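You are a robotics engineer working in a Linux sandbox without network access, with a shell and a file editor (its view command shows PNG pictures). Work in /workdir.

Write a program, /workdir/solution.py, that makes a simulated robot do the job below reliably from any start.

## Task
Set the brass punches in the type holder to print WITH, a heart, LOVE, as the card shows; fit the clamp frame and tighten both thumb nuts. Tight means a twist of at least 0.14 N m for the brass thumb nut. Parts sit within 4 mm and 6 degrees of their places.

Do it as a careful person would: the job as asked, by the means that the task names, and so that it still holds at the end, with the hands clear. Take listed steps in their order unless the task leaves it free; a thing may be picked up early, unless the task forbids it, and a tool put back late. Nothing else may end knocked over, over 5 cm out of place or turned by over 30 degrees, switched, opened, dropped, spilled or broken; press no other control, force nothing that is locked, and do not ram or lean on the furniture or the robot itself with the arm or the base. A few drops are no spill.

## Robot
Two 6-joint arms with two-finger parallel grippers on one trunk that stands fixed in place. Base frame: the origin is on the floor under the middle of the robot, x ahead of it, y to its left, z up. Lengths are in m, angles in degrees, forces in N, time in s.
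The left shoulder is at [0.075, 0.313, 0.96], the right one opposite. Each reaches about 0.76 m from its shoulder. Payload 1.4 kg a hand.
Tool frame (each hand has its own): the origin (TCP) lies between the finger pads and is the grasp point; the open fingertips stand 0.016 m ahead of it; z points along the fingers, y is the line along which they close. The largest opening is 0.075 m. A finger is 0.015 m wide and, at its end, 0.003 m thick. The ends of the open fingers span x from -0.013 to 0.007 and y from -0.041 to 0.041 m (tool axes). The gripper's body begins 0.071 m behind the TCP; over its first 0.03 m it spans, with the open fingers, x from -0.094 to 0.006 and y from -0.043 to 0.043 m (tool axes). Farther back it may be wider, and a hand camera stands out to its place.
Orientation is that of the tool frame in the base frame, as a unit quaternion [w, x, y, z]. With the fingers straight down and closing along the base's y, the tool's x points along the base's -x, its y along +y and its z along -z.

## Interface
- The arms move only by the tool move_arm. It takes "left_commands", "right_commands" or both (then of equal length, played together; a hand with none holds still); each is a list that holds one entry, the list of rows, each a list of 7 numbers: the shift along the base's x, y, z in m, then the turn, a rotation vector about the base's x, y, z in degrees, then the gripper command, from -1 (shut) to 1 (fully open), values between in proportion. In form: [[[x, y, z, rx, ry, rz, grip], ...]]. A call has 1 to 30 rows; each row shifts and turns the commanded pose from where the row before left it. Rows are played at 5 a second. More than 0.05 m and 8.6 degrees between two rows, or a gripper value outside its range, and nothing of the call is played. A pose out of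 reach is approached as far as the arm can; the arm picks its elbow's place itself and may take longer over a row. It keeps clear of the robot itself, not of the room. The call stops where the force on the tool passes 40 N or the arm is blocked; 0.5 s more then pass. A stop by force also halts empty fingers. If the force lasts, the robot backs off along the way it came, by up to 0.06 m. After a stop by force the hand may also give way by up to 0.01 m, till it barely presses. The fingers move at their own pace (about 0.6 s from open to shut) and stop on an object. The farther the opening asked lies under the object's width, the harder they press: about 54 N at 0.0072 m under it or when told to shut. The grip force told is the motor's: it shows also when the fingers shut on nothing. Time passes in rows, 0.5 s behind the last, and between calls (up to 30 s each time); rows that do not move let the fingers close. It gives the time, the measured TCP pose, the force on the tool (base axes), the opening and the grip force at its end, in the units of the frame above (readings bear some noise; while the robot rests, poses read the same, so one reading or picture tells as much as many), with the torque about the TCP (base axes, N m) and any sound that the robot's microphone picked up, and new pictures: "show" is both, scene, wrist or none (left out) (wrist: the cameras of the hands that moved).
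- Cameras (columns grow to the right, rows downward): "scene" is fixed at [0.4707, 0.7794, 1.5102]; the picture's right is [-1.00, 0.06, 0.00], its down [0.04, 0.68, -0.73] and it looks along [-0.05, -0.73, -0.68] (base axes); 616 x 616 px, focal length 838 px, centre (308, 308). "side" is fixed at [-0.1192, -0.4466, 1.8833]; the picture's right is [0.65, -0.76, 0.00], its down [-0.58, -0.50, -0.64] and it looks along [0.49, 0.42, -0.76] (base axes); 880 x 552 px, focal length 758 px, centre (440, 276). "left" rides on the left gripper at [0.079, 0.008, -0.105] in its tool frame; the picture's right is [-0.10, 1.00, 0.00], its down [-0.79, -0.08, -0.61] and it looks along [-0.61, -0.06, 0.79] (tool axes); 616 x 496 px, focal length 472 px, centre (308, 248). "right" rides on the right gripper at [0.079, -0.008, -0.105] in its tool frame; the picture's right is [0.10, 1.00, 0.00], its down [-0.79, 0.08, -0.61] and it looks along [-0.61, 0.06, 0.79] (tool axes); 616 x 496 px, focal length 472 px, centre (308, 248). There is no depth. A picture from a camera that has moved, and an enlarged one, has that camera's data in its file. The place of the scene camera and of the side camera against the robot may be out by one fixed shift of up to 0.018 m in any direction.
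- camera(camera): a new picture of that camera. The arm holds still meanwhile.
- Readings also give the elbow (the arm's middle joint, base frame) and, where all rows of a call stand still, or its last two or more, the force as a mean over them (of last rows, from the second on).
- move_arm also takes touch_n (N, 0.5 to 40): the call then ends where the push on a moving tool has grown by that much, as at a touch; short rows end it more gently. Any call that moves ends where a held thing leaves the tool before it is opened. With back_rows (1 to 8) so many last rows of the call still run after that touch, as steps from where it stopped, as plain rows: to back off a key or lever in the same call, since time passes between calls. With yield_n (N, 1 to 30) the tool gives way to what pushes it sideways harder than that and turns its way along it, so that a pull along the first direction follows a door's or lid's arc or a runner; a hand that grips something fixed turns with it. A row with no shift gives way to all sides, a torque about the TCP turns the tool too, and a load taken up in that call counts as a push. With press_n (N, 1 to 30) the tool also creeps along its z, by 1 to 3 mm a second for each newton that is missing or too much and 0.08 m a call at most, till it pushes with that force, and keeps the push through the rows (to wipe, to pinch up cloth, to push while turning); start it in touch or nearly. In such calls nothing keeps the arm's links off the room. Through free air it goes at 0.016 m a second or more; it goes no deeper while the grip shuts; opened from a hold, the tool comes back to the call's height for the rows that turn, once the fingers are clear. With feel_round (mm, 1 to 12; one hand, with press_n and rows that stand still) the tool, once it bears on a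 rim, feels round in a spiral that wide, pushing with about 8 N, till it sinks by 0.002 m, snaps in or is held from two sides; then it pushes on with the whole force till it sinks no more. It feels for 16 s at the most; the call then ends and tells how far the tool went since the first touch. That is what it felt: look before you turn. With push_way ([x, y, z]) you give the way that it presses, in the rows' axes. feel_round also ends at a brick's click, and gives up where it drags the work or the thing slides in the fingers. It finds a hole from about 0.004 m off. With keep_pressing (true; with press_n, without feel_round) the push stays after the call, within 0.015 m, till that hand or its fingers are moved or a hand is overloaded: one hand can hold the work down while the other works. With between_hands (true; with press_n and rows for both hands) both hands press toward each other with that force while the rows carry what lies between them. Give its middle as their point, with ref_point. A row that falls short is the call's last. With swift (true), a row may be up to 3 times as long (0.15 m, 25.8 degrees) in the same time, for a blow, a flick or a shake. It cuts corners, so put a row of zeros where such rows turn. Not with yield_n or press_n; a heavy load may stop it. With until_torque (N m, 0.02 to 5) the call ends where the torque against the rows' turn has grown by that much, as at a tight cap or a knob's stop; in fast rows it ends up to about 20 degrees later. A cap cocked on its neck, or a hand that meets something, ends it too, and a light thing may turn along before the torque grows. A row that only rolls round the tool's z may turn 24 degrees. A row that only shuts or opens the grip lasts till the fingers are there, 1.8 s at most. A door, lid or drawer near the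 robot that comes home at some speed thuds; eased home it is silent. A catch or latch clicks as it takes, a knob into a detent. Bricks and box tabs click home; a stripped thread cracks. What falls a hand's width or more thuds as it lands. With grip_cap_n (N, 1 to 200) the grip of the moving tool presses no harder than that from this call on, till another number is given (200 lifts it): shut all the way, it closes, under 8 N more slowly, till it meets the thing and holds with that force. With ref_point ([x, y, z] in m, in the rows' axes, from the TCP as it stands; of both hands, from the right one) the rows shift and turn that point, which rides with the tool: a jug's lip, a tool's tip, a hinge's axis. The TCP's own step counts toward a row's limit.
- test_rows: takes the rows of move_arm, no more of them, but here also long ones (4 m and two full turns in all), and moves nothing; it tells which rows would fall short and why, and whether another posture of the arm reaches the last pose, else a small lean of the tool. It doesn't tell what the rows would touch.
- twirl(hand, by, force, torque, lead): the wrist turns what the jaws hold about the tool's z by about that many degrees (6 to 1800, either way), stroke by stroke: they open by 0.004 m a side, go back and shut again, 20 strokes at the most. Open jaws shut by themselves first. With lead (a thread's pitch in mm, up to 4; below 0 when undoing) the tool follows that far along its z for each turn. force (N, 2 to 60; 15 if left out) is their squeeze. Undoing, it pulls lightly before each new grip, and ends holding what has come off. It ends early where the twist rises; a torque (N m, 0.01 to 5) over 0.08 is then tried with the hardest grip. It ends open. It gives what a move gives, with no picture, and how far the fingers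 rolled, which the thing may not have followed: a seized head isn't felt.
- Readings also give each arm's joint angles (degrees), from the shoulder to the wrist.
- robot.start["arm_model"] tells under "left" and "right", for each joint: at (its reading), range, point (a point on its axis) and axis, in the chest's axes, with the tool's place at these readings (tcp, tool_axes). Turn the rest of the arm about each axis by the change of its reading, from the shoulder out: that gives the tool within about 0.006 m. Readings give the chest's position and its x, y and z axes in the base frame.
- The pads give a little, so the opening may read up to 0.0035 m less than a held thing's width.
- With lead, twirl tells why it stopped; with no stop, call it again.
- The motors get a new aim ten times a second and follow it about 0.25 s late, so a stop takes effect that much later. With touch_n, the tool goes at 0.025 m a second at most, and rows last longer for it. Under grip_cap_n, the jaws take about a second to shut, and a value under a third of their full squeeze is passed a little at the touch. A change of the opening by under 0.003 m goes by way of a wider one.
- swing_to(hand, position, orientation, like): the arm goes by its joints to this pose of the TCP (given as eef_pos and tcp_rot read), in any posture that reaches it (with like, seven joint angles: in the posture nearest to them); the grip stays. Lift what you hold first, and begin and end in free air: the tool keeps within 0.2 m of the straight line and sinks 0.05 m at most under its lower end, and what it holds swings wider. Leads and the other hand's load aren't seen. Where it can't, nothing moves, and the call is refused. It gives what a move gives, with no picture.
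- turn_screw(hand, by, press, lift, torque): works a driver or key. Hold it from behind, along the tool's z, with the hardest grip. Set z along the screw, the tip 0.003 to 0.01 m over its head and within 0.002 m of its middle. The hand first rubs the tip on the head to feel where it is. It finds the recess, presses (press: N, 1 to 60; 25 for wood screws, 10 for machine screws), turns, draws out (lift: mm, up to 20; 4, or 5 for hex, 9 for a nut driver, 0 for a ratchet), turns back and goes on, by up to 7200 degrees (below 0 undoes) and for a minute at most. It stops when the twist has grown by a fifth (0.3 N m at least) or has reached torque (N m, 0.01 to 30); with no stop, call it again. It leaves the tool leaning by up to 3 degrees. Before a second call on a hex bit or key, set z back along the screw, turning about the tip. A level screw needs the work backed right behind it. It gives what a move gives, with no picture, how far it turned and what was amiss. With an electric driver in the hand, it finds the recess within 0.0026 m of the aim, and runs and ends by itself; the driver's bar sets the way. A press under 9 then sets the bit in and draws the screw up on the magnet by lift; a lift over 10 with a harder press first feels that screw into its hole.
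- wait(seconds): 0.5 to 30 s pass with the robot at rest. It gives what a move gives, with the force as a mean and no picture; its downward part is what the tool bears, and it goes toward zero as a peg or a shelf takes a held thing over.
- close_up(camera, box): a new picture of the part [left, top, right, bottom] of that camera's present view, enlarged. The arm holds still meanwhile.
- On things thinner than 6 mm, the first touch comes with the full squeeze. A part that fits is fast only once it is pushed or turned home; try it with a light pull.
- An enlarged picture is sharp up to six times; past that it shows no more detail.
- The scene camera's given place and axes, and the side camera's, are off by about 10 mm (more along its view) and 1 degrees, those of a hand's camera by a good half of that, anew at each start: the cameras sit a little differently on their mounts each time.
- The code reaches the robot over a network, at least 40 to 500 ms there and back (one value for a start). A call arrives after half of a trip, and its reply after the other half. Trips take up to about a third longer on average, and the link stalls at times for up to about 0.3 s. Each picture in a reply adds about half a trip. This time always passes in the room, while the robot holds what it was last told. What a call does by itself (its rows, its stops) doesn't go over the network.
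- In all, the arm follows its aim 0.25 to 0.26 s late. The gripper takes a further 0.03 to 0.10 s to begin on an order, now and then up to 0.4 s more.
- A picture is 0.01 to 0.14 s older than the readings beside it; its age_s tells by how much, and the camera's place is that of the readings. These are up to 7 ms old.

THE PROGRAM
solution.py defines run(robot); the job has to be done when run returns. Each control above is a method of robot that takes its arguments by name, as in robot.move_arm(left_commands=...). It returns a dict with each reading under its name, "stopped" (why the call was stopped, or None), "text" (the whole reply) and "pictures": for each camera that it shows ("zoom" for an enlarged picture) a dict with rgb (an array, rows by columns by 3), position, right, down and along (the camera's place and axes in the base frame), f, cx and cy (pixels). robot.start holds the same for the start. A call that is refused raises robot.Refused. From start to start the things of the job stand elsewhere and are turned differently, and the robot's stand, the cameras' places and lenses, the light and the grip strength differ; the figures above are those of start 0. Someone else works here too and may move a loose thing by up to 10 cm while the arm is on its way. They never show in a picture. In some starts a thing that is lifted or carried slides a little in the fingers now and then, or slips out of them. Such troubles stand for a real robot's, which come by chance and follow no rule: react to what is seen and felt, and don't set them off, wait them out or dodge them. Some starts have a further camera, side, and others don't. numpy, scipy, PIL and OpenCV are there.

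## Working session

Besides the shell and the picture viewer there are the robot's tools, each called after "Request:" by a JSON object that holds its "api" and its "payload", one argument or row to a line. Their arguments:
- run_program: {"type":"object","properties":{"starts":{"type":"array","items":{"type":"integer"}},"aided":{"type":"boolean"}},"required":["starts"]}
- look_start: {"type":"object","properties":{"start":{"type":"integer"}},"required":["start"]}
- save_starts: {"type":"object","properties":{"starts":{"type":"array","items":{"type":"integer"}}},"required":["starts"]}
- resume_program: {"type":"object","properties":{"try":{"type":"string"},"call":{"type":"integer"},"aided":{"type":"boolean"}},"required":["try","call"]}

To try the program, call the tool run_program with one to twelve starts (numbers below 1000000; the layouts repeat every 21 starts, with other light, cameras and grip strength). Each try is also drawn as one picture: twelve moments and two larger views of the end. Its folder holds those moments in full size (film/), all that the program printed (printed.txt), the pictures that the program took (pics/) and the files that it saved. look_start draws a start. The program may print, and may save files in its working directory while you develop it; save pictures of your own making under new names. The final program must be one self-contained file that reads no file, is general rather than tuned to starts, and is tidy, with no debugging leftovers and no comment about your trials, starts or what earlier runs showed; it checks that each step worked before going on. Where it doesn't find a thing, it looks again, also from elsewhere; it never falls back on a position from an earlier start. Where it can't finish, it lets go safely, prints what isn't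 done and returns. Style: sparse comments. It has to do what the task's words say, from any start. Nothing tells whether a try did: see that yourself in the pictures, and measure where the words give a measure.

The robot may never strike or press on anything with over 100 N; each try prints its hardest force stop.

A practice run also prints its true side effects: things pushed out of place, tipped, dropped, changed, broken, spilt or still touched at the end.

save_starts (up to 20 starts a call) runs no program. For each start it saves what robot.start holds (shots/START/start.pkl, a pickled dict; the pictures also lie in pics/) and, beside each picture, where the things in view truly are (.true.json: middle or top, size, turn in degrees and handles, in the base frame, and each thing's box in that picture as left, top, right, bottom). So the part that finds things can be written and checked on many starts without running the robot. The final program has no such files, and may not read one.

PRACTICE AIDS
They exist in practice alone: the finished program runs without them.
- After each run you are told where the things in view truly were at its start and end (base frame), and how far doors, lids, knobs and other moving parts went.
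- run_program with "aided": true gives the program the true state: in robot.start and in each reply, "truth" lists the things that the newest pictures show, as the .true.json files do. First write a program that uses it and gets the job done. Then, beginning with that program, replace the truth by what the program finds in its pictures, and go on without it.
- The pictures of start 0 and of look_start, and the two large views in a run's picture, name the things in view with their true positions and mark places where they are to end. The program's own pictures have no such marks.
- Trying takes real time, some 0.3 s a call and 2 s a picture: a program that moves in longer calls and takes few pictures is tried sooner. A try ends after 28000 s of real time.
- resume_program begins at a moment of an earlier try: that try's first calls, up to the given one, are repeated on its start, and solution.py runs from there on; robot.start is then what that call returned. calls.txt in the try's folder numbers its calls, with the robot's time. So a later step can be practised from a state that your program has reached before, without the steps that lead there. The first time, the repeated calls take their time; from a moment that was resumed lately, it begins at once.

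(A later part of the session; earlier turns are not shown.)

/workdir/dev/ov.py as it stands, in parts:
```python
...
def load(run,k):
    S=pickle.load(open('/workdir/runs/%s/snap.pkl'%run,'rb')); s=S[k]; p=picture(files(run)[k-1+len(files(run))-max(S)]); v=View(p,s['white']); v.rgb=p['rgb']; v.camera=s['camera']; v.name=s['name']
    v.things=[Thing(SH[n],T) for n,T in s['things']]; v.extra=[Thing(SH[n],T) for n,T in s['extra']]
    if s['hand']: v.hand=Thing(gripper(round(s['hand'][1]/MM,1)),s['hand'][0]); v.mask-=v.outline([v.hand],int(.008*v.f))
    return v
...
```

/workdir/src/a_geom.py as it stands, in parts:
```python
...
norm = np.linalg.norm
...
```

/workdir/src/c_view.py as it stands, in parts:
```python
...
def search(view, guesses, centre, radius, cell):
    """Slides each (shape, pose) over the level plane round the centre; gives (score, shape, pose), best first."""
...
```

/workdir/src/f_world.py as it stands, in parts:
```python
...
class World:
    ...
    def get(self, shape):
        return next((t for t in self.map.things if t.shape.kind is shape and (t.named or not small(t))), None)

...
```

```bash
cd /workdir && awk '$1>=515 && $1<=545' runs/032_start29/trace.txt | cut -c1-230 | head -50; cat dev/ov.py
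```

```text
518 p116   888     go True n 5 err [ 0.4  0.1 -0.1] 0.2 F [-2.  0. -1.] in holder [100.2   0.3  31.6] [ -0.3   0.1 122.7]
519 p116   890     push [-0.  -0.  -5.9] 1 F [1. 1. 4.] in holder [101.2  -0.   26.9] [ -0.5   0.3 122.6]
520 p116   895     follow {'until_torque': 0.22} None err [-0.7 -1.1  1.6] left 1 F [ 0. -2.  9.] [-0.12, -0.52, 0.02] op 20.80 in holder [101.2  -0.9  26.4] [-0.6  0.3 -1.8]
521 p116   897     follow {} None err [ 1.6 -0.9 -3.8] left 0 F [  0.   2. -14.] [-0.12, -0.08, 0.03] op 20.80 in holder [102.2   0.8  29.6] [-0.5  0.1 -1.9]
522 p116   899     follow {} None err [ 1.6 -0.7  0.7] left 0 F [-4. -1.  4.] [0.05, -0.05, -0.02] op 20.80 in holder [101.9   0.7  27.1] [-0.4  0.2 -1.4]
524 p116   902     go True n 1 err [ 1.3 -1.3 -1.7] 0.4 F [-1.  1. -1.] 
524 p116   902 CK 524
524 p116   902 TAKE nut [460.1 -17.  760. ] yaw 0.2 tilt 0.0 right lean 0 slant 0 w21.8 sp34 k44 c0.00 
527 p117   908     go True n 1 err [0.4 0.3 0.4] 0.4 F [-6. -6.  1.] 
529 p117   911     go True n 2 err [-0.6  0.6 -0.6] 0.4 F [-0. -0.  2.] 
531 p117   914     push [ 0.  0. 28.] 1 F [ 1.  0. -3.] 
531 p117   914   took op 20.10
533 p118   918 PUT BACK
535 p119   923   hold True d [-1.3  0.1 -1.1] [0.  0.4 0. ] sup 0.97 let 0.00 sh 0.66
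536 p119   925     go True n 1 err [ 0.1  0.1 -0.5] 0.2 F [-5. -4.  1.] 
537 p119   926     go True n 1 err [ 0.5 -0.1  0.8] 0.2 F [0. 0. 2.] 
539 p119   930     go True n 1 err [-0.4  0.3 -2.1] 0.3 F [ 7.  6. -1.] 
540 p120   930   saw r nut [461.5 -16.3 760. ] yaw 0.1 tilt 0.0 d [ 1.4 -0.8  0. ] sup 0.91 tint 0.94 let 0.00 sh 1.00
540 p120   930 CK 540
540 p120   930 TAKE nut [461.5 -16.3 760. ] yaw 0.1 tilt 0.0 right lean 0 slant 0 w21.8 sp34 k92 c0.01 
544 p121   936     go True n 2 err [-0.   0.8  0.3] 0.4 F [1. 1. 1.] 
"ov.py RUN scale cols idx... : pictures (index = pN of the trace) with the map drawn over them -> v/m.png"
import sys; sys.path[:0]=['/workdir/dev']
from dv import *
SH={v:k for k,v in NAME.items()}
def files(run): return [f for f in sorted(glob.glob('/workdir/runs/%s/pics/*.png'%run),key=lambda f:int(f.split('/')[-1].split('_')[0])) if '/000_' not in f]
def load(run,k):
    S=pickle.load(open('/workdir/runs/%s/snap.pkl'%run,'rb')); s=S[k]; p=picture(files(run)[k-1+len(files(run))-max(S)]); v=View(p,s['white']); v.rgb=p['rgb']; v.camera=s['camera']; v.name=s['name']
    v.things=[Thing(SH[n],T) for n,T in s['things']]; v.extra=[Thing(SH[n],T) for n,T in s['extra']]
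    if s['hand']: v.hand=Thing(gripper(round(s['hand'][1]/MM,1)),s['hand'][0]); v.mask-=v.outline([v.hand],int(.008*v.f))
    return v
def paint(v,things,S=1,col=(255,0,255),img=None,gamma=.7):
    if img is None: img=cv2.resize(np.uint8(255*(v.rgb/255)**gamma),None,fx=S,fy=S,interpolation=cv2.INTER_CUBIC if S>=1 else cv2.INTER_AREA)
    for t in things:
        if not hasattr(t.shape,'dots'): continue
        P=apply(t.T,t.shape.edges(apply(inv(t.T),v.eye))[0])
        if t is not v.hand: P=P[v.shows(P,next((q for q in v.things if q.shape is t.shape and norm(q.middle-t.middle)<.015),t))]
        for u in (v.project(P)+.5)*S-.5:
            if abs(u).max()<1e4: cv2.circle(img,(int(round(u[0])),int(round(u[1]))),int(S>1.4),col,-1)
    return img
def sheet(ims,cols):
    h=max(i.shape[0] for i in ims); w=max(i.shape[1] for i in ims); ims=[np.pad(i,((0,h-i.shape[0]),(0,w-i.shape[1]),(0,0))) for i in ims]; ims+=[0*ims[0]]*(-len(ims)%cols)
    cv2.imwrite('/workdir/v/m.png',np.vstack([np.hstack(ims[k:k+cols]) for k in range(0,len(ims),cols)])[...,::-1])
if __name__=='__main__':
    run,S,cols=sys.argv[1],float(sys.argv[2]),int(sys.argv[3]); ims=[]
    for k in sys.argv[4:]:
        v=load(run,int(k.rstrip('n'))); im=paint(v,[] if k[-1]=='n' else v.things+[v.hand]*bool(v.hand),S)
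        if k[-1]!='n': paint(v,v.extra,S,(0,255,0),im)
        cv2.putText(im,k,(5,22),0,.8,(255,255,0),2); ims.append(im)
    sheet(ims,cols)
```

```bash
cd /workdir && python dev/ov.py 032_start29 1 2 118 118n && grep "saw . holder\|BENCH" runs/032_start29/trace.txt | awk '$1>400 && $1<560' | tail -8 | cut -c1-200
```

```text
463 p105   804   saw r holder [314.7 -67.6 760. ] yaw -90.0 tilt 0.0 d [-0.  -0.3 -0. ] sup 0.83 tint 0.22 let 0.00 sh 0.41
465 p106   806   saw r holder [314.7 -66.7 760. ] yaw -89.9 tilt 0.0 d [0.1 0.9 0. ] sup 0.84 tint 0.32 let 0.00 sh 0.58
467 p107   811   saw r holder [314.7 -67.2 760. ] yaw -90.0 tilt 0.0 d [-0.  -0.5  0. ] sup 0.86 tint 0.20 let 0.00 sh 0.59
474 p108   821   saw r holder [314.8 -67.6 760. ] yaw -90.0 tilt 0.0 d [ 0.1 -0.4 -0. ] sup 0.96 tint 0.34 let 0.00 sh 0.54
476 p109   823   saw r holder [314.7 -67.3 760. ] yaw -90.1 tilt 0.0 d [-0.1  0.3  0. ] sup 0.98 tint 0.45 let 0.00 sh 0.51
486 p110   837   saw r holder [315.  -67.4 760. ] yaw -90.1 tilt 0.0 d [ 0.3 -0.2 -0. ] sup 0.91 tint 0.34 let 0.00 sh 0.85
511 p115   880   saw r holder [315.1 -67.5 760. ] yaw -90.2 tilt 0.0 d [ 0. -0. -0.] sup 0.79 tint 0.44 let 0.00 sh 0.81
513 p116   882   saw r holder [314.9 -67.  760. ] yaw -90.2 tilt 0.0 d [-0.2  0.5  0. ] sup 0.78 tint 0.37 let 0.00 sh 0.69
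```

View /workdir/v/m.png

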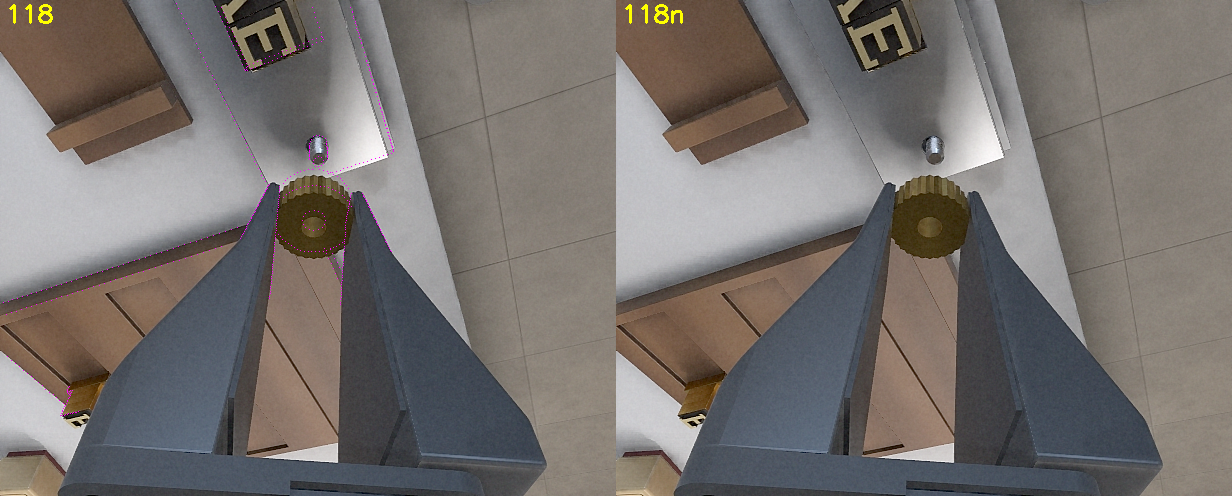

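```bash
cd /workdir && awk '$1>=677 && $1<=760' runs/032_start31/trace.txt | grep -v "saw . board\|saw . card" | cut -c1-200 | head -64
```

```text
677 p120  1031   saw r holder [361.9 -81.3 760. ] yaw -90.6 tilt 0.0 d [-0.4  0.3 -0. ] sup 0.87 tint 0.35 let 0.00 sh 0.85
677 p120  1031   frame True [-0.6 -0.5 16.1] yaw -0.4 tilt 0.0 0.89
677 p120  1031 CK 677
677 p120  1031 TAKE nut [ 386.9 -274.6  760. ] yaw 0.3 tilt 0.0 right lean 0 slant 0 w21.8 sp34 k2 c0.00 
680 p121  1036     go True n 1 err [ 0.1 -0.2  0. ] 0.3 F [-0. -0.  3.] 
681 p121  1037     go True n 1 err [ 0.4 -0.3  0.5] 0.1 F [0. 0. 2.] 
683 p121  1040     push [ 0.  0. 28.] 1 F [ 1. -1. -3.] 
683 p121  1040   took op 20.40
685 p122  1043   saw r holder [361.9 -82.4 760. ] yaw -90.9 tilt 0.0 d [ 0. -1.  0.] sup 0.74 tint 0.73 let 0.00 sh 0.83
685 p122  1043   hold True d [-0.2 -0.1 -0. ] [-0.   0.7 -0. ] sup 0.95 let 0.00 sh 0.68
686 p122  1045     go True n 1 err [ 0.5  0.5 -0.4] 0.3 F [-0.  1.  2.] in holder [99.7  0.4 35.8] [ -0.1   0.3 121. ]
687 p123  1045   saw r holder [361.9 -80.8 760. ] yaw -91.0 tilt 0.0 d [-0.   1.5 -0. ] sup 0.71 tint 0.53 let 0.00 sh 0.76
687 p123  1045   hold True d [ 0.   0.  -0.1] [-0.  0. -0.] sup 0.97 let 0.00 sh 0.68
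691 p123  1051     go True n 4 err [0.5 0.2 0.1] 0.1 F [1. 1. 0.] in holder [100.    0.6  31.8] [ -0.   -0.1 121.2]
692 p123  1052     push [-0.  -0.  -6.1] 1 F [ 4.  1. 10.] in holder [100.4  -0.2  29.8] [ -0.1  -0.1 121.2]
693 p123  1054     go True n 1 err [-0.4 -0.2 -0.5] 0.2 F [ 2.  1. -1.] in holder [100.5  -0.5  31.2] [ -0.2  -0.  121.2]
694 p123  1055     push [-0.  -0.  -5.5] 1 F [ 0. -0.  6.] in holder [100.8  -1.   29.9] [ -0.4   0.1 121.2]
695 p123  1056     push [-0.  -0.  -4.3] 1 F [-1. -0. 16.] in holder [101.1  -1.4  28.8] [ -0.5   0.2 121.2]
698 p123  1060     go True n 3 err [-0.6 -0.2  0.3] 0.0 F [ 2.  1. -1.] in holder [102.2  -0.6  32. ] [ -0.    0.  121.2]
699 p123  1061     push [-0.  -0.  -6.3] 1 F [0. 0. 8.] in holder [102.    0.3  29.8] [  0.3  -0.2 121.1]
704 p123  1067     go True n 5 err [-0.2  0.3 -0.3] 0.2 F [ 3.  1. -2.] in holder [98.2 -0.3 31.4] [ -0.1   0.1 120.9]
705 p123  1069     push [-0.  -0.  -5.7] 1 F [-1. -1.  7.] in holder [98.   0.1 29.9] [ -0.1   0.  120.9]
708 p123  1072     go True n 3 err [-0.5  0.2  0.7] 0.1 F [ 5.  2. -2.] in holder [100.9   1.1  32.4] [  0.1  -0.1 121.2]
709 p123  1074     push [-0.  -0.  -6.7] 1 F [4. 2. 9.] in holder [100.7   1.8  29.9] [  0.4  -0.3 121.2]
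710 p123  1075     go True n 1 err [0.4 0.2 0.5] 0.6 F [ 1.  0. -2.] in holder [99.  -1.1 32.2] [  0.3  -0.3 121.6]
711 p123  1077     push [-0.  -0.  -6.5] 1 F [-1. -0.  7.] in holder [98.5 -0.8 30. ] [  0.4  -0.3 121.6]
716 p123  1083     go True n 5 err [0.3 0.6 0.7] 0.2 F [-2. -1. -0.] in holder [98.7  1.9 32.3] [  0.2  -0.2 121.2]
717 p123  1084     push [-0.  -0.  -6.7] 1 F [-0. -0. 10.] in holder [98.5  2.3 29.7] [  0.2  -0.1 121.2]
720 p123  1088     go True n 3 err [-0.2 -0.4  0.3] 0.1 F [-2. -1. -1.] in holder [101.5  -1.8  32. ] [ -0.    0.1 121.2]
721 p123  1090     push [-0.  -0.  -6.3] 1 F [-4. -3.  8.] in holder [100.8  -1.7  29.7] [ -0.2   0.2 121.2]
722 p123  1096     follow {'until_torque': 0.22} None err [2.8 1.9 4.5] left 1 F [3. 0. 8.] [-0.1, 0.1, 0.07] op 20.40 in holder [98.1  3.  29.4] [ 0.6  0.5 -2.5]
723 p123  1098     follow {} None err [0.5 0.2 0.3] left 0 F [-0. -0. -3.] [0.03, -0.06, -0.02] op 20.40 in holder [98.   3.4 36.7] [ 0.3  0.5 -2.5]
724 p123  1099     go True n 1 err [ 0.9 -0.4 -1.2] 0.3 F [ 0.  1. -3.] in holder [98.5  3.9 48.2] [ 0.4  0.5 -2.6]
726 p124  1106   saw r holder [362.2 -81.3 760. ] yaw -91.0 tilt 0.0 d [ 0.3 -0.4  0. ] sup 0.72 tint 0.57 let 0.00 sh 0.83
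726 p124  1106   hold True d [ 0.  -0.  -0.1] [ 0.  -0.1 -0. ] sup 0.94 let 0.00 sh 0.68
727 p124  1108     go True n 1 err [-0.7  1.   1.1] 0.1 F [ 1. -0.  1.] in holder [99.2 -0.7 37.3] [ -0.   -0.  121.2]
728 p125  1108   saw r holder [361.7 -80.8 760. ] yaw -90.9 tilt 0.0 d [-0.5  0.5  0. ] sup 0.73 tint 0.51 let 0.00 sh 0.76
728 p125  1108   hold True d [0. 0. 0.] [-0.   0.2 -0. ] sup 0.97 let 0.00 sh 0.68
729 p125  1110     go True n 1 err [0.3 0.6 0.7] 0.3 F [-1. -1.  2.] in holder [99.6  0.2 32.4] [ -0.3   0.1 121.3]
730 p125  1112     push [-0.  -0.  -6.7] 1 F [-4. -1.  8.] in holder [99.7  0.  29.6] [ -0.4   0.2 121.3]
732 p125  1114     go True n 2 err [ 0.3  0.1 -0.5] 0.1 F [-0.  1. -3.] in holder [100.    0.2  31.2] [ -0.1   0.1 121.2]
733 p125  1116     push [-0.  -0.  -5.5] 1 F [2. 1. 4.] in holder [100.1   1.   30.2] [  0.1  -0.  121.1]
734 p125  1117     push [-0.  -0.  -4.5] 1 F [ 2.  2. 14.] in holder [100.4   0.8  29.1] [  0.1  -0.  121. ]
736 p125  1120     go True n 2 err [ 0.2 -0.1 -0.2] 0.2 F [ 3.  2. -2.] in holder [102.    0.2  31.5] [  0.2   0.1 121.3]
737 p125  1121     push [-0.  -0.  -5.8] 1 F [ 2.  1. 10.] in holder [102.4  -0.6  29.9] [  0.2   0.1 121.2]
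739 p125  1124     go True n 2 err [-0.   0.1  0.2] 0.2 F [1. 0. 1.] in holder [98.3 -0.  31.9] [  0.1   0.  121.3]
740 p125  1125     push [-0.  -0.  -6.2] 1 F [ 5.  2. 12.] in holder [98.8 -0.7 29.3] [ -0.1   0.1 121.3]
743 p125  1129     go True n 3 err [-0.5 -0.2 -0.2] 0.1 F [ 2.  1. -2.] in holder [101.3   1.1  31.5] [  0.   0. 121.]
744 p125  1130     push [-0.  -0.  -5.8] 1 F [2. 1. 7.] in holder [100.8   2.2  29.9] [  0.2  -0.1 121. ]
746 p125  1132     go True n 2 err [0.1 0.1 0.7] 0.1 F [-2. -2. -1.] in holder [99.2 -1.5 32.4] [  0.1  -0.  121.3]
747 p125  1134     push [-0.  -0.  -6.7] 1 F [2. 0. 8.] in holder [98.9 -2.2 30. ] [  0.    0.  121.3]
750 p125  1138     go True n 3 err [-0.1 -0.1  0.5] 0.1 F [-0.  1.  2.] in holder [99.4  1.5 32.2] [ -0.   -0.1 121. ]
751 p125  1139     push [-0.  -0.  -6.5] 1 F [ 1.  2. 11.] in holder [100.2   0.3  29.4] [ -0.2   0.  121. ]
757 p125  1146     go True n 6 err [ 0.4 -0.   0.2] 0.2 F [ 2.  1. -1.] in holder [101.1  -1.1  31.8] [  0.2   0.  121.3]
758 p125  1148     push [-0.  -0.  -6.2] 1 F [-1.  1.  9.] in holder [101.7  -2.4  29.7] [ -0.    0.2 121.2]
759 p125  1154     follow {'until_torque': 0.22} None err [2.6 2.1 4.4] left 1 F [ 3. -2. 11.] [-0.14, 0.14, 0.11] op 20.40 in holder [97.7  2.8 29.2] [ 0.7  0.9 -2.4]
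760 p125  1155     follow {} None err [-1.4 -0.5 -0.2] left 0 F [ 1. -0. -2.] [0.02, -0.02, -0.02] op 20.40 in holder [98.2  1.4 36. ] [ 0.9  1.  -2.8]
```

```bash
cd /workdir && python dev/ov.py 032_start31 1 2 122 123 124 125
```

```text
(no output)
```

View /workdir/v/m.png

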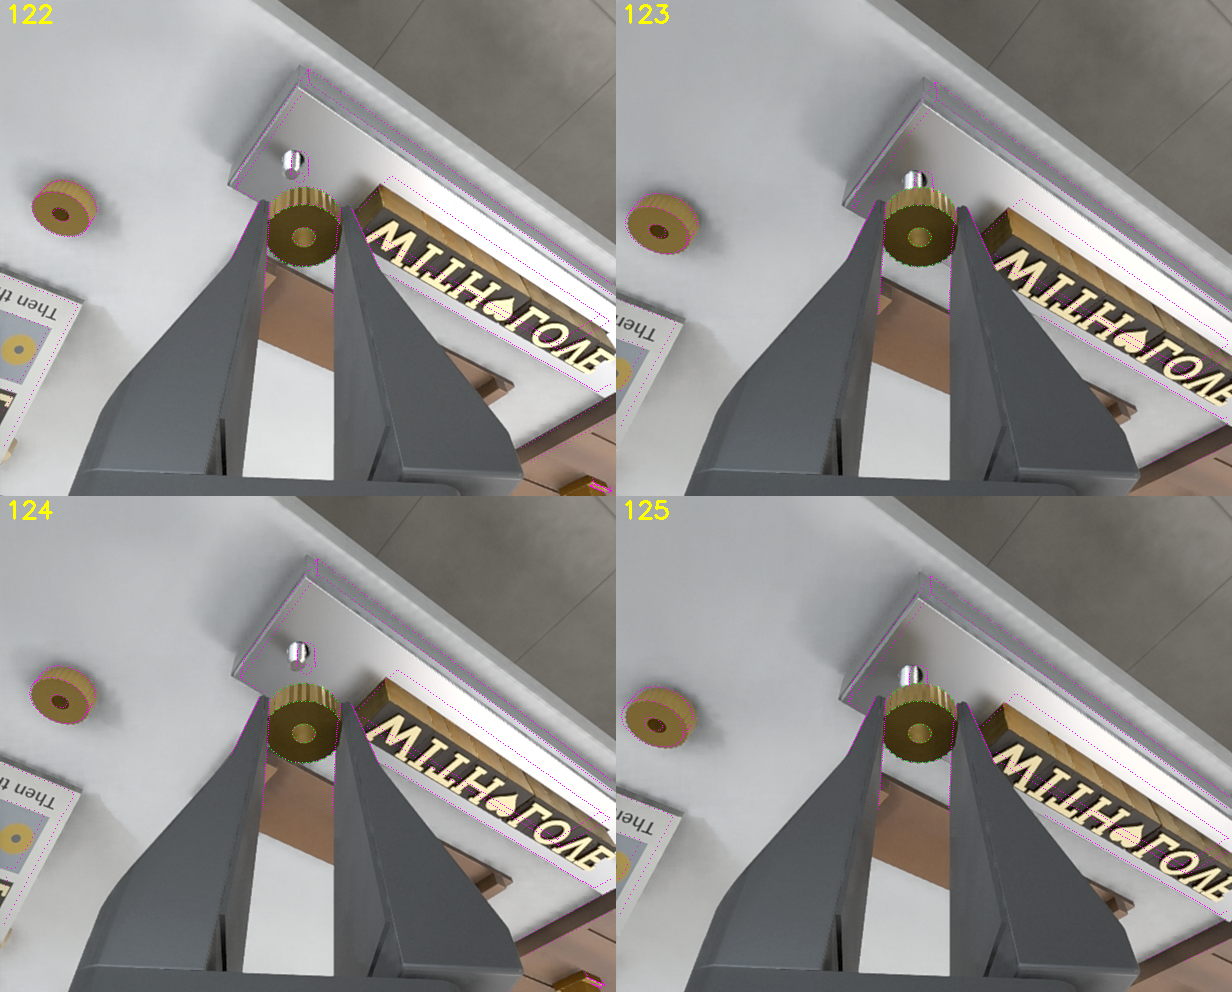

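```bash
cd /workdir && grep -n "  row \|  set \|frame True" runs/032_start31/trace.txt | cut -c1-160; cat dev/mv.py; cat > dev/rowtruth.py <<'E'
import sys,pickle,numpy as np
LOG,st=pickle.load(open('/workdir/runs/%s/log.pkl'%sys.argv[1],'rb'))
lo,hi=int(sys.argv[2]),int(sys.argv[3]); last=None
for k in range(lo,hi):
    T=LOG[k][2].get('truth')
    if not T: continue
    h=[t for t in T if 'holder' in t['name']]
    if not h: continue
    h=h[0]; a=np.radians(h['yaw']); c=np.array(h['centre'])
    R=np.array([[np.cos(a),np.sin(a)],[-np.sin(a),np.cos(a)]])
    out=sorted([(round(float(((np.array(t['centre'])-c)[1])*-1e3),1),t['name'][:7]) for t in T if 'punch' in t['name'] and np.linalg.norm(np.array(t['centre'])-c)<.07],reverse=True)
    if out!=last: print(k,np.round(c,4),h['yaw'],[o[0] for o in out])
    last=out
E
python dev/rowtruth.py 032_start31 600 690
```

```text
112:137 p46    228   set W [55.4  0.   9.8] yaw 0.0 tilt 0.0
156:195 p53    323   set I [42.6  0.   9.8] yaw 0.0 tilt 0.0
187:235 p60    380   set T [29.2  0.   9.8] yaw 0.0 tilt 0.0
218:271 p67    433   set H [16.5  0.   9.8] yaw 180.0 tilt 0.0
250:314 p74    493   set heart [0.3 0.  9.8] yaw 0.0 tilt 0.0
286:359 p81    569   set L [-15.5   0.    9.8] yaw 0.0 tilt 0.0
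320:398 p88    631   set O [-31.6   0.    9.8] yaw 180.0 tilt 0.0
356:442 p95    704   set V [-51.    0.    9.8] yaw 0.0 tilt 0.0
428:567 p105   884   set E FAILED [-23.1 155.9   0. ] yaw 46.1 tilt 0.1
476:649 p111   993   set E [-61.3   0.    9.8] yaw 0.0 tilt 0.0
483:659 p116  1005   row 9 [ 59.4  44.2  32.5  16.7   0.3 -15.6 -30.7 -47.5 -61.7]
502:677 p120  1031   frame True [-0.6 -0.5 16.1] yaw -0.4 tilt 0.0 0.89
"mv.py RUN first last [word] : the moves (sum of rows), readings and the truth of a thing"
import pickle,numpy as np,sys
np.set_printoptions(suppress=True,linewidth=200)
LOG,st=pickle.load(open('/workdir/runs/%s/log.pkl'%sys.argv[1],'rb')); prev={}
for i in range(int(sys.argv[2])-1,int(sys.argv[3])):
    n,k,r=LOG[i]; s=''
    for h in ('left','right'):
        if h+'_commands' in k:
            R=np.array(k[h+'_commands'][0]); p=np.array(r[h+'_eef_pos'])
            s+='%s rows %d cmd %s %s got %s F %s op %.1f'%(h[0],len(R),(R[:,:3].sum(0)*1e3).round(1),R[:,3:6].sum(0).round(1),((p-prev.get(h,p))*1e3).round(1),np.round(r[h+'_force']),r[h+'_opening']*1e3); prev[h]=p
    t=[(t['centre'],t['yaw'],t['tilt']) for t in r.get('truth') or [] if len(sys.argv)>4 and sys.argv[4] in t['name']]
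    print(i+1,n[:4],s,t or '')
600 [ 0.363 -0.08   0.775] -91.0 [57.0, 42.0, 31.0, 15.0, -1.0, -16.0, -32.0, -49.0, -63.0]
601 [ 0.363 -0.08   0.775] -91.0 [57.0, 42.0, 31.0, 15.0, -1.0, -16.0, -32.0, -49.0, -65.0]
602 [ 0.363 -0.08   0.775] -91.0 [57.0, 42.0, 31.0, 15.0, -1.0, -16.0, -32.0, -49.0, -66.0]
606 [ 0.363 -0.08   0.775] -91.0 [57.0, 42.0, 31.0, 15.0, -1.0, -16.0, -32.0, -49.0, -67.0]
608 [ 0.363 -0.08   0.775] -91.0 [57.0, 42.0, 31.0, 15.0, -1.0, -16.0, -32.0, -49.0, -66.0]
609 [ 0.363 -0.08   0.775] -91.0 [57.0, 42.0, 31.0, 15.0, -1.0, -16.0, -32.0, -49.0, -65.0]
611 [ 0.363 -0.08   0.775] -91.0 [57.0, 42.0, 31.0, 15.0, -1.0, -16.0, -32.0, -49.0, -64.0]
612 [ 0.363 -0.08   0.775] -91.0 [57.0, 42.0, 31.0, 15.0, -1.0, -16.0, -32.0, -49.0, -66.0]
614 [ 0.363 -0.08   0.775] -91.0 [57.0, 42.0, 31.0, 15.0, -1.0, -16.0, -32.0, -49.0, -65.0]
615 [ 0.363 -0.08   0.775] -91.0 [57.0, 42.0, 31.0, 15.0, -1.0, -16.0, -32.0, -49.0, -66.0]
618 [ 0.363 -0.08   0.775] -91.0 [57.0, 42.0, 31.0, 15.0, -1.0, -16.0, -32.0, -49.0, -67.0]
619 [ 0.363 -0.08   0.775] -91.0 [57.0, 42.0, 31.0, 15.0, -1.0, -16.0, -32.0, -49.0, -65.0]
620 [ 0.363 -0.08   0.775] -91.0 [57.0, 42.0, 31.0, 15.0, -1.0, -16.0, -32.0, -49.0]
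621 [ 0.363 -0.08   0.775] -91.0 [57.0, 42.0, 31.0, 15.0, -1.0, -16.0, -32.0, -49.0, -67.0]
622 [ 0.363 -0.08   0.775] -91.0 [57.0, 42.0, 31.0, 15.0, -1.0, -16.0, -32.0, -49.0, -66.0]
624 [ 0.363 -0.08   0.775] -91.0 [57.0, 42.0, 31.0, 15.0, -1.0, -16.0, -32.0, -49.0, -65.0]
626 [ 0.363 -0.08   0.775] -91.0 [57.0, 42.0, 31.0, 15.0, -1.0, -16.0, -32.0, -49.0, -66.0]
627 [ 0.363 -0.08   0.775] -91.0 [57.0, 42.0, 31.0, 15.0, -1.0, -16.0, -32.0, -49.0, -64.0]
628 [ 0.363 -0.08   0.775] -91.0 [57.0, 42.0, 31.0, 15.0, -1.0, -16.0, -32.0, -49.0, -67.0]
629 [ 0.363 -0.08   0.775] -91.0 [57.0, 42.0, 31.0, 15.0, -1.0, -16.0, -32.0, -49.0, -66.0]
630 [ 0.363 -0.08   0.775] -91.0 [57.0, 42.0, 31.0, 15.0, -1.0, -16.0, -32.0, -49.0, -65.0]
631 [ 0.363 -0.08   0.775] -91.0 [57.0, 42.0, 31.0, 15.0, -1.0, -16.0, -32.0, -49.0]
636 [ 0.363 -0.08   0.775] -91.0 [57.0, 42.0, 31.0, 15.0, -1.0, -16.0, -32.0, -48.0, -62.0]
637 [ 0.363 -0.08   0.775] -91.0 [57.0, 42.0, 31.0, 15.0, -1.0, -16.0, -32.0, -48.0, -64.0]
638 [ 0.363 -0.08   0.775] -91.0 [57.0, 42.0, 31.0, 15.0, -1.0, -16.0, -32.0, -48.0, -65.0]
642 [ 0.363 -0.08   0.775] -91.0 [57.0, 42.0, 31.0, 15.0, -1.0, -16.0, -32.0, -48.0, -64.0]
643 [ 0.363 -0.08   0.775] -91.0 [57.0, 42.0, 31.0, 15.0, -1.0, -16.0, -32.0, -48.0, -62.0]
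644 [ 0.363 -0.08   0.775] -91.0 [57.0, 42.0, 31.0, 15.0, -1.0, -16.0, -31.0, -47.0, -61.0]
```

```bash
cd /workdir && awk '$1>=640 && $1<=660' runs/032_start31/trace.txt | grep -v "go True" | cut -c1-200;  python dev/ov.py 032_start31 1 2 95 112 113 114
```

```text
640 p110   981     push [-0.  -0.  -4.5] 1 F [ 3.  5. 11.] in holder [-65.2   0.7  12.9] [0.1 0.5 0.1]
644 p110   986     push [-0.  -0.  -9.3] 1 F [-3. -2.  3.] in holder [-63.1  -0.3  12.4] [-0.3 -0.3 -0.1]
645 p110   988     push [-0.  -0.  -3.1] 1 F [0. 1. 3.] in holder [-62.1  -1.1   8.3] [-0.3 -0.4 -0.1]
646 p110   989     push [-0. -3.  1.] 1 F [3. 5. 5.] in holder [-61.5  -0.8   7.8] [-0.1 -0.2 -0.2]
649 p111   993   saw r holder [361.5 -81.1 760. ] yaw -90.6 tilt 0.0 d [-0.1  0.2 -0. ] sup 0.64 tint 0.34 let 0.00 sh 0.36
649 p111   993   set E [-61.3   0.    9.8] yaw 0.0 tilt 0.0
649 p111   993 CK 649
651 p112   996   saw r holder [360.9 -80.2 760. ] yaw -90.8 tilt 0.0 d [-0.5  1.   0. ] sup 0.62 tint 0.24 let 0.00 sh 0.62
653 p113   998   saw r holder [361.7 -81.7 760. ] yaw -90.7 tilt 0.0 d [ 0.8 -1.5 -0. ] sup 0.73 tint 0.24 let 0.00 sh 0.32
655 p114  1000   saw r holder [360.6 -80.5 760. ] yaw -90.6 tilt 0.0 d [-1.1  1.2  0. ] sup 0.64 tint 0.20 let 0.00 sh 0.58
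657 p115  1003   saw r holder [361.7 -81.4 760. ] yaw -90.6 tilt 0.0 d [ 1.1 -1.  -0. ] sup 0.72 tint 0.29 let 0.00 sh 0.38
659 p116  1005   saw r holder [361.  -80.7 760. ] yaw -90.4 tilt 0.0 d [-0.7  0.8  0. ] sup 0.66 tint 0.34 let 0.00 sh 0.54
659 p116  1005   row 9 [ 59.4  44.2  32.5  16.7   0.3 -15.6 -30.7 -47.5 -61.7]
659 p116  1005 CK 659
659 p116  1005 TAKE frame [441.8 -83.4 772. ] yaw -90.5 tilt 0.0 right lean 0 slant 0 w44.0 sp56 k256 c0.26 -> [361.  -80.7 779.8] yaw -90.4 tilt 0.0
```

View /workdir/v/m.png

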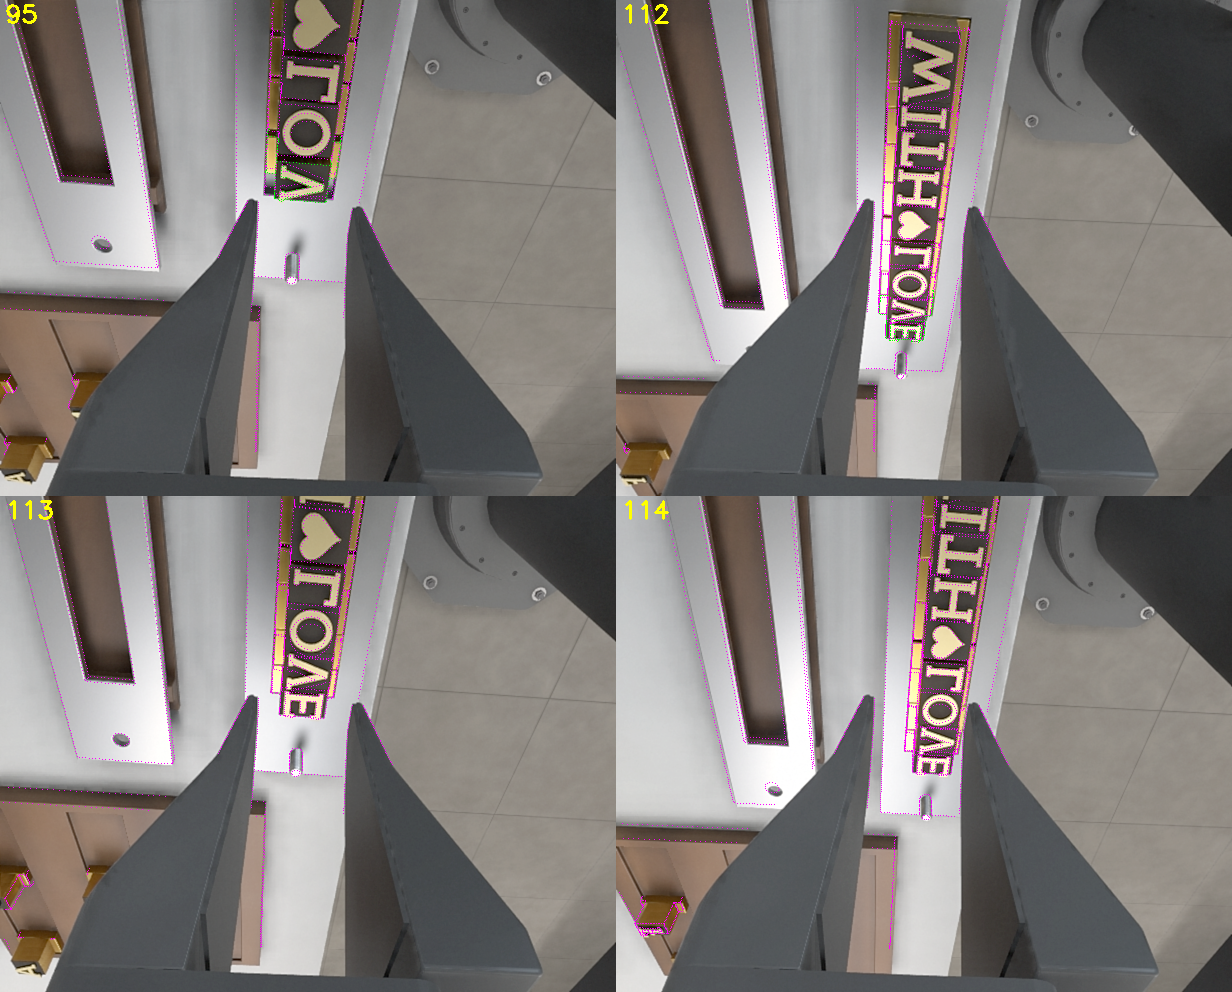

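```bash
cd /workdir && python - <<'E'
import pickle
LOG,st=pickle.load(open('/workdir/runs/032_start31/log.pkl','rb'))
for t in LOG[658][2]['truth'][:30]: print(t)
E
cat > dev/seaterr.py <<'E'
import sys,pickle,glob,re,numpy as np
np.set_printoptions(precision=1,suppress=True,linewidth=200)
def rel(T,word):
    h=[t for t in T if 'holder' in t['name']]; p=[t for t in T if word(t['name'])]
    if not h or not p: return None
    h=h[0]; a=np.radians(h['yaw']); d=(np.array(p[0]['centre'])-h['centre'])*1e3
    return np.array([d[0]*np.cos(a)+d[1]*np.sin(a),-d[0]*np.sin(a)+d[1]*np.cos(a),d[2]])
for run in sys.argv[1:]:
  for f in sorted(glob.glob('/workdir/runs/%s_start*/trace.txt'%run)):
    LOG,st=pickle.load(open(f.replace('trace.txt','log.pkl'),'rb')); errs=[]; tr=[]
    for l in open(f):
        m=re.match(r'\s*(\d+) p\d+\s+\d+\s+set (\w+) \[\s*([-\d.]+)',l)
        if m:
            T=LOG[int(m[1])-1][2].get('truth') or []
            r=rel(T,lambda n: 'punch' in n and re.search(r'\b%s\b'%m[2],n))
            errs.append(np.nan if r is None else float(m[3])-r[0]); tr.append(np.nan if r is None else r[0])
    print(f.split('/')[-2],np.array(errs), 'true-packed',np.array(tr[:9])-np.array([57.75,42.5,31,15.75,-.4,-14.3,-29.05,-45.3,-59.3])[:len(tr[:9])])
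E
python dev/seaterr.py 031 032
```

```text
{'name': 'type holder', 'centre': [0.363, -0.08, 0.775], 'size': [0.226, 0.048, 0.03], 'yaw': -91.0, 'tilt': 0, 'foot_top_z': [0.76, 0.789]}
{'name': 'letter w punch', 'centre': [0.362, -0.137, 0.782], 'size': [0.022, 0.026, 0.024], 'yaw': -91.0, 'tilt': 0, 'foot_top_z': [0.77, 0.794]}
{'name': 'letter i punch', 'centre': [0.363, -0.122, 0.782], 'size': [0.009, 0.026, 0.024], 'yaw': 89.0, 'tilt': 0, 'foot_top_z': [0.77, 0.794]}
{'name': 'letter t punch', 'centre': [0.362, -0.111, 0.782], 'size': [0.014, 0.026, 0.024], 'yaw': -91.0, 'tilt': 0, 'foot_top_z': [0.77, 0.794]}
{'name': 'letter h punch', 'centre': [0.363, -0.095, 0.782], 'size': [0.016, 0.026, 0.024], 'yaw': 89.0, 'tilt': 0, 'foot_top_z': [0.77, 0.794]}
{'name': 'heart punch', 'centre': [0.363, -0.079, 0.782], 'size': [0.016, 0.026, 0.024], 'yaw': -91.0, 'tilt': 0, 'foot_top_z': [0.77, 0.794]}
{'name': 'letter l punch', 'centre': [0.363, -0.064, 0.782], 'size': [0.012, 0.026, 0.024], 'yaw': -91.0, 'tilt': 0, 'foot_top_z': [0.77, 0.794]}
{'name': 'letter o punch', 'centre': [0.364, -0.049, 0.782], 'size': [0.018, 0.026, 0.024], 'yaw': -91.0, 'tilt': 0, 'foot_top_z': [0.77, 0.794]}
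{'name': 'letter v punch', 'centre': [0.364, -0.033, 0.782], 'size': [0.015, 0.026, 0.024], 'yaw': -91.0, 'tilt': 0, 'foot_top_z': [0.77, 0.794]}
{'name': 'letter e punch', 'centre': [0.364, -0.019, 0.782], 'size': [0.013, 0.026, 0.024], 'yaw': -91.0, 'tilt': 0, 'foot_top_z': [0.77, 0.794]}
{'name': 'clamp frame', 'centre': [0.442, -0.081, 0.774], 'size': [0.226, 0.044, 0.004], 'yaw': -91.0, 'tilt': 0, 'foot_top_z': [0.772, 0.776]}
{'name': 'brass thumb nut', 'centre': [0.436, -0.242, 0.765], 'size': [0.022, 0.021, 0.011], 'yaw': 20.0, 'tilt': 0, 'foot_top_z': [0.76, 0.771]}
{'name': 'brass thumb nut', 'centre': [0.388, -0.27, 0.765], 'size': [0.022, 0.021, 0.011], 'yaw': 169.0, 'tilt': 0, 'foot_top_z': [0.76, 0.771]}
{'name': 'frame rest', 'centre': [0.442, -0.081, 0.766], 'size': [0.18, 0.048, 0.012], 'yaw': -91.0, 'tilt': 0, 'foot_top_z': [0.76, 0.772]}
{'name': 'setting card', 'centre': [0.531, -0.293, 0.815], 'size': [0.15, 0.085, 0.109], 'yaw': -90.0, 'tilt': 0, 'foot_top_z': [0.76, 0.869]}
{'name': 'letter n punch', 'centre': [0.468, 0.131, 0.78], 'size': [0.02, 0.026, 0.024], 'yaw': -90.0, 'tilt': 0, 'foot_top_z': [0.768, 0.792]}
031_start23 [nan nan nan nan -1. nan nan nan nan] true-packed [ nan  nan  nan  nan -0.6  nan  nan  nan  nan]
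031_start25 [nan nan nan nan 0.6 nan nan nan nan] true-packed [ nan  nan  nan  nan -0.6  nan  nan  nan  nan]
031_start27 [nan nan nan nan 0.3 nan nan nan nan] true-packed [ nan  nan  nan  nan -3.6  nan  nan  nan  nan]
031_start30 [nan nan nan nan 0.7 nan nan nan nan] true-packed [ nan  nan  nan  nan -0.6  nan  nan  nan  nan]
031_start33 [nan nan nan nan 0.8 nan nan nan nan] true-packed [ nan  nan  nan  nan -0.6  nan  nan  nan  nan]
031_start37 [ nan  nan  nan  nan -0.6  nan  nan  nan  nan] true-packed [nan nan nan nan 0.4 nan nan nan nan]
032_start1022 [nan nan] true-packed [nan nan]
032_start1023 [ nan  nan  nan  nan -0.1  nan  nan  nan] true-packed [ nan  nan  nan  nan -0.6  nan  nan  nan]
032_start1026 [] true-packed []
032_start21 [ nan  nan  nan  nan -0.2  nan  nan  nan  nan] true-packed [nan nan nan nan 0.4 nan nan nan nan]
032_start24 [nan nan nan nan -5. nan nan nan nan] true-packed [nan nan nan nan 3.4 nan nan nan nan]
032_start26 [nan nan nan nan 0.4 nan nan nan nan] true-packed [ nan  nan  nan  nan -0.6  nan  nan  nan  nan]
032_start28 [ nan  nan  nan  nan -0.9  nan  nan  nan  nan] true-packed [nan nan nan nan 0.4 nan nan nan nan]
032_start29 [ nan  nan  nan  nan -2.9  nan  nan  nan  nan] true-packed [nan nan nan nan 2.4 nan nan nan nan]
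032_start31 [nan nan nan nan 1.3 nan nan nan nan] true-packed [ nan  nan  nan  nan -0.6  nan  nan  nan  nan]
032_start32 [nan nan nan nan 0.5 nan nan nan nan] true-packed [ nan  nan  nan  nan -0.6  nan  nan  nan  nan]
032_start34 [nan nan nan nan 0.2 nan nan nan nan] true-packed [ nan  nan  nan  nan -0.6  nan  nan  nan  nan]
032_start38 [nan nan nan nan 0.6 nan nan nan nan] true-packed [ nan  nan  nan  nan -0.6  nan  nan  nan  nan]
```

```bash
cd /workdir && sed -i "s/%m\[2\],n))/%m[2].lower(),n))/" dev/seaterr.py && python dev/seaterr.py 031 032
```

```text
031_start23 [-1.  -1.1 -0.6 -1.1 -1.  -0.5 -0.4  0.1  0.4] true-packed [ 0.2  0.5 -0.   0.2 -0.6  0.3  0.  -0.7 -1.7]
031_start25 [0.1 0.1 0.5 0.9 0.6 0.6 0.  0.1 0.6] true-packed [-0.8 -0.5 -1.  -0.8 -0.6 -0.7  0.  -0.7 -0.7]
031_start27 [ 0.3 -0.1 -0.2 -0.3  0.3  0.5  0.2 -0.7 -0.3] true-packed [-0.8 -1.5 -2.  -2.7 -3.6 -1.7 -0.9 -0.7 -0.7]
031_start30 [ 0.3  1.1  0.5  1.6  0.7  0.7  0.4 -0.1  0.1] true-packed [-0.4 -0.3  0.1 -0.7 -0.6 -0.8 -0.1  0.   0. ]
031_start33 [0.5 0.3 0.5 0.5 0.8 0.7 1.1 0.8 0.5] true-packed [-0.7 -1.5 -1.  -0.8 -0.6 -0.7 -1.  -1.7 -1.7]
031_start37 [-0.5 -0.1 -0.7 -0.3 -0.6  0.2 -0.2 -1.  -1. ] true-packed [ 0.3 -0.5  0.   0.2  0.4 -0.7  0.1  0.3  0.3]
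032_start1022 [-0.2 -0.3] true-packed [-0.7 -0.5]
032_start1023 [-0.1 -0.3 -0.3  0.4 -0.1 -0.4 -0.3 -0.3] true-packed [-0.5 -0.3 -1.8 -0.7 -0.6 -0.7 -1.1 -1.9]
032_start1026 [] true-packed []
032_start21 [-0.   0.4 -0.3 -0.5 -0.2 -0.3  0.  -0.5 -0.5] true-packed [-0.7 -0.5 -0.   0.2  0.4  0.3  0.   0.3  0.3]
032_start24 [ 112.    80.    60.4   30.6   -5.   -33.3  -61.5  -99.5 -123.7] true-packed [-113.7  -82.5  -61.   -30.7    3.4   31.3   60.    95.3  121.3]
032_start26 [ 0.4 -0.2  0.3  0.2  0.4  0.1 -0.4 -0.7 -0.4] true-packed [-0.5 -0.4 -0.9 -0.7 -0.6 -0.8 -0.1  0.   0. ]
032_start28 [-0.9 -1.2 -0.7 -0.5 -0.9 -0.7 -0.6 -0.9 -0.8] true-packed [0.2 0.5 0.  0.3 0.4 0.3 0.1 0.3 0.3]
032_start29 [ 115.5   85.6   61.9   31.6   -2.9  -31.1  -59.4  -92.  -119.5] true-packed [-114.8  -84.5  -61.   -30.8    2.4   30.3   59.    91.3  119.3]
032_start31 [-0.6  2.6 -1.8  1.5  1.3  0.5  0.4  0.  -0.3] true-packed [-1.7 -2.5  0.  -0.8 -0.6 -1.7 -3.  -5.7 -1.7]
032_start32 [ 0.8  0.3  0.4  0.5  0.5 -0.   0.1  0.1  0.6] true-packed [-0.7 -1.5 -1.  -0.7 -0.6 -0.7  0.1 -0.7 -1.7]
032_start34 [-0.6  0.2  0.2 -0.3  0.2 -0.2 -0.1 -0.6 -0.7] true-packed [ 0.2 -0.5 -1.   0.2 -0.6 -0.7  0.  -0.7 -0.7]
032_start38 [-0.3  0.4 -0.4 -0.6  0.6  0.3 -0.2  0.3 -0.7] true-packed [ 0.2 -0.5 -0.   0.3 -0.6 -0.7  0.  -0.7  0.3]
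```

```bash
cd /workdir && python - <<'E'
import json,glob,pickle
for s in range(21):
    for f in glob.glob('shots/%d/pics/*scene*.true.json'%s)+glob.glob('shots/%d/*scene*.true.json'%s):
        T=json.load(open(f)); T=T if isinstance(T,list) else T.get('things',T)
        print(s,[(t['name'][:6],t['yaw']) for t in T if any(w in t['name'] for w in('holder','clamp','rest','card'))])
for r in ('032_start24','032_start29'):
    LOG,st=pickle.load(open('/workdir/runs/%s/log.pkl'%r,'rb')); last=None
    for k,l in enumerate(LOG[:400]):
        h=[(t['centre'],t['yaw']) for t in l[2].get('truth') or [] if 'holder' in t['name']]
        if h and h!=last: print(r,k,h); last=h
E
```

```text
0 [('type h', -92.0), ('clamp ', -94.0), ('frame ', -94.0), ('settin', -95.0)]
1 [('type h', 76.0), ('clamp ', -92.0)]
2 [('type h', -93.0), ('clamp ', -94.0), ('frame ', -94.0), ('settin', -89.0)]
3 [('type h', 83.0), ('clamp ', -95.0), ('frame ', -95.0)]
4 [('type h', -92.0), ('clamp ', -81.0), ('frame ', -81.0), ('settin', -88.0)]
5 [('type h', -104.0), ('clamp ', -88.0), ('frame ', -88.0), ('settin', -82.0)]
6 [('type h', -86.0), ('clamp ', -90.0), ('frame ', -90.0), ('settin', -90.0)]
7 [('type h', -95.0), ('clamp ', -93.0), ('frame ', -93.0), ('settin', -90.0)]
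8 [('type h', 95.0), ('clamp ', -90.0), ('frame ', -90.0)]
9 [('type h', -93.0), ('clamp ', -91.0)]
10 [('type h', -90.0), ('clamp ', -91.0), ('frame ', -91.0)]
11 [('type h', -91.0), ('clamp ', -87.0), ('frame ', -87.0)]
12 [('type h', -90.0), ('clamp ', -90.0), ('frame ', -90.0), ('settin', -90.0)]
13 [('type h', -99.0), ('clamp ', -91.0), ('frame ', -91.0)]
14 [('type h', -86.0), ('clamp ', -91.0), ('frame ', -91.0)]
15 [('type h', -94.0), ('clamp ', -88.0), ('frame ', -88.0)]
16 [('type h', -88.0), ('clamp ', -85.0), ('frame ', -85.0)]
17 [('type h', -86.0), ('clamp ', -96.0), ('frame ', -96.0), ('settin', -92.0)]
18 [('type h', -90.0), ('clamp ', -90.0), ('frame ', -90.0)]
19 [('type h', -90.0), ('clamp ', -90.0), ('frame ', -90.0)]
20 [('type h', -92.0), ('clamp ', -92.0), ('frame ', -92.0)]
032_start24 0 [([0.598, -0.09, 0.775], 83.0)]
032_start24 75 [([0.598, -0.09, 0.776], 83.0)]
032_start24 76 [([0.581, -0.089, 0.779], 84.0)]
032_start24 77 [([0.437, -0.23, 0.821], 89.0)]
032_start24 79 [([0.423, -0.233, 0.782], 90.0)]
032_start24 80 [([0.428, -0.233, 0.783], 90.0)]
032_start24 81 [([0.427, -0.233, 0.775], 90.0)]
032_start29 0 [([0.456, -0.083, 0.775], 95.0)]
032_start29 83 [([0.455, -0.079, 0.789], 95.0)]
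032_start29 84 [([0.312, -0.062, 0.815], 90.0)]
032_start29 86 [([0.312, -0.065, 0.783], 90.0)]
032_start29 87 [([0.312, -0.065, 0.775], 90.0)]
```

```bash
cd /workdir && ls runs/032_start24 runs/032_start24/film | head -40; ls pics | head -20; ls runs | tail -15
```

```text
runs/032_start24:
calls.txt
ck.pkl
film
film.png
log.pkl
pics
printed.txt
snap.pkl
solution.py
trace.txt

runs/032_start24/film:
00_0s.png
01_41s.png
02_126s.png
03_201s.png
04_309s.png
05_590s.png
06_728s.png
07_997s.png
08_1229s.png
09_1512s.png
10_2067s.png
11_2245s.png
031_start30
031_start33
031_start37
032_start1022
032_start1023
032_start1026
032_start21
032_start24
032_start26
032_start28
032_start29
032_start31
032_start32
032_start34
032_start38
```

Request:
{"api": "look_start", "payload": {
  "start": 8
}}

```text
t: 0.0
left_eef_pos: [0.2907, 0.1641, 1.0159]
left_tcp_rot: [0.001, 0.003, 1.0, -0.002]
left_force: [-0.1, 0.6, -1.0]
left_moment: [-0.01, 0.0, 0.02]
left_opening: 0.0749
left_grip_force: 0.2
left_joint angles: [26.3, 7.9, 0.0, 88.0, 84.0, 89.9, 26.0]
left_elbow: [0.11, 0.275, 1.222]
right_eef_pos: [0.2683, -0.0563, 0.9793]
right_tcp_rot: [0.003, -0.002, 1.0, -0.001]
right_force: [0.2, -1.0, -0.1]
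right_moment: [0.02, -0.01, 0.02]
right_opening: 0.0749
right_grip_force: 0.1
right_joint angles: [44.1, 17.2, 0.0, 84.8, 77.8, 90.2, 43.9]
right_elbow: [0.1299, -0.2319, 1.2119]
chest position: [-0.0001, -0.0, 0.9601]
chest axes: [[1.0, 0.0, 0.0], [0.0, 1.0, 0.0], [0.0, 0.0, 1.0]]
pictures: runs/033_start8/pics/000_scene.png, runs/033_start8/pics/000_right.png, runs/033_start8/pics/000_left.png, runs/033_start8/pics/000_side.png
```

```bash
cd /workdir && python - <<'E'
import cv2,numpy as np
a=cv2.imread('runs/033_start8/pics/000_scene.png'); b=cv2.imread('start0/pics/000_scene.png')
print(a.shape,b.shape)
cv2.imwrite('v/m.png',np.hstack([cv2.resize(x,None,fx=1.5,fy=1.5,interpolation=cv2.INTER_CUBIC) for x in (a,b)]))
E
```

```text
(616, 616, 3) (616, 616, 3)
```

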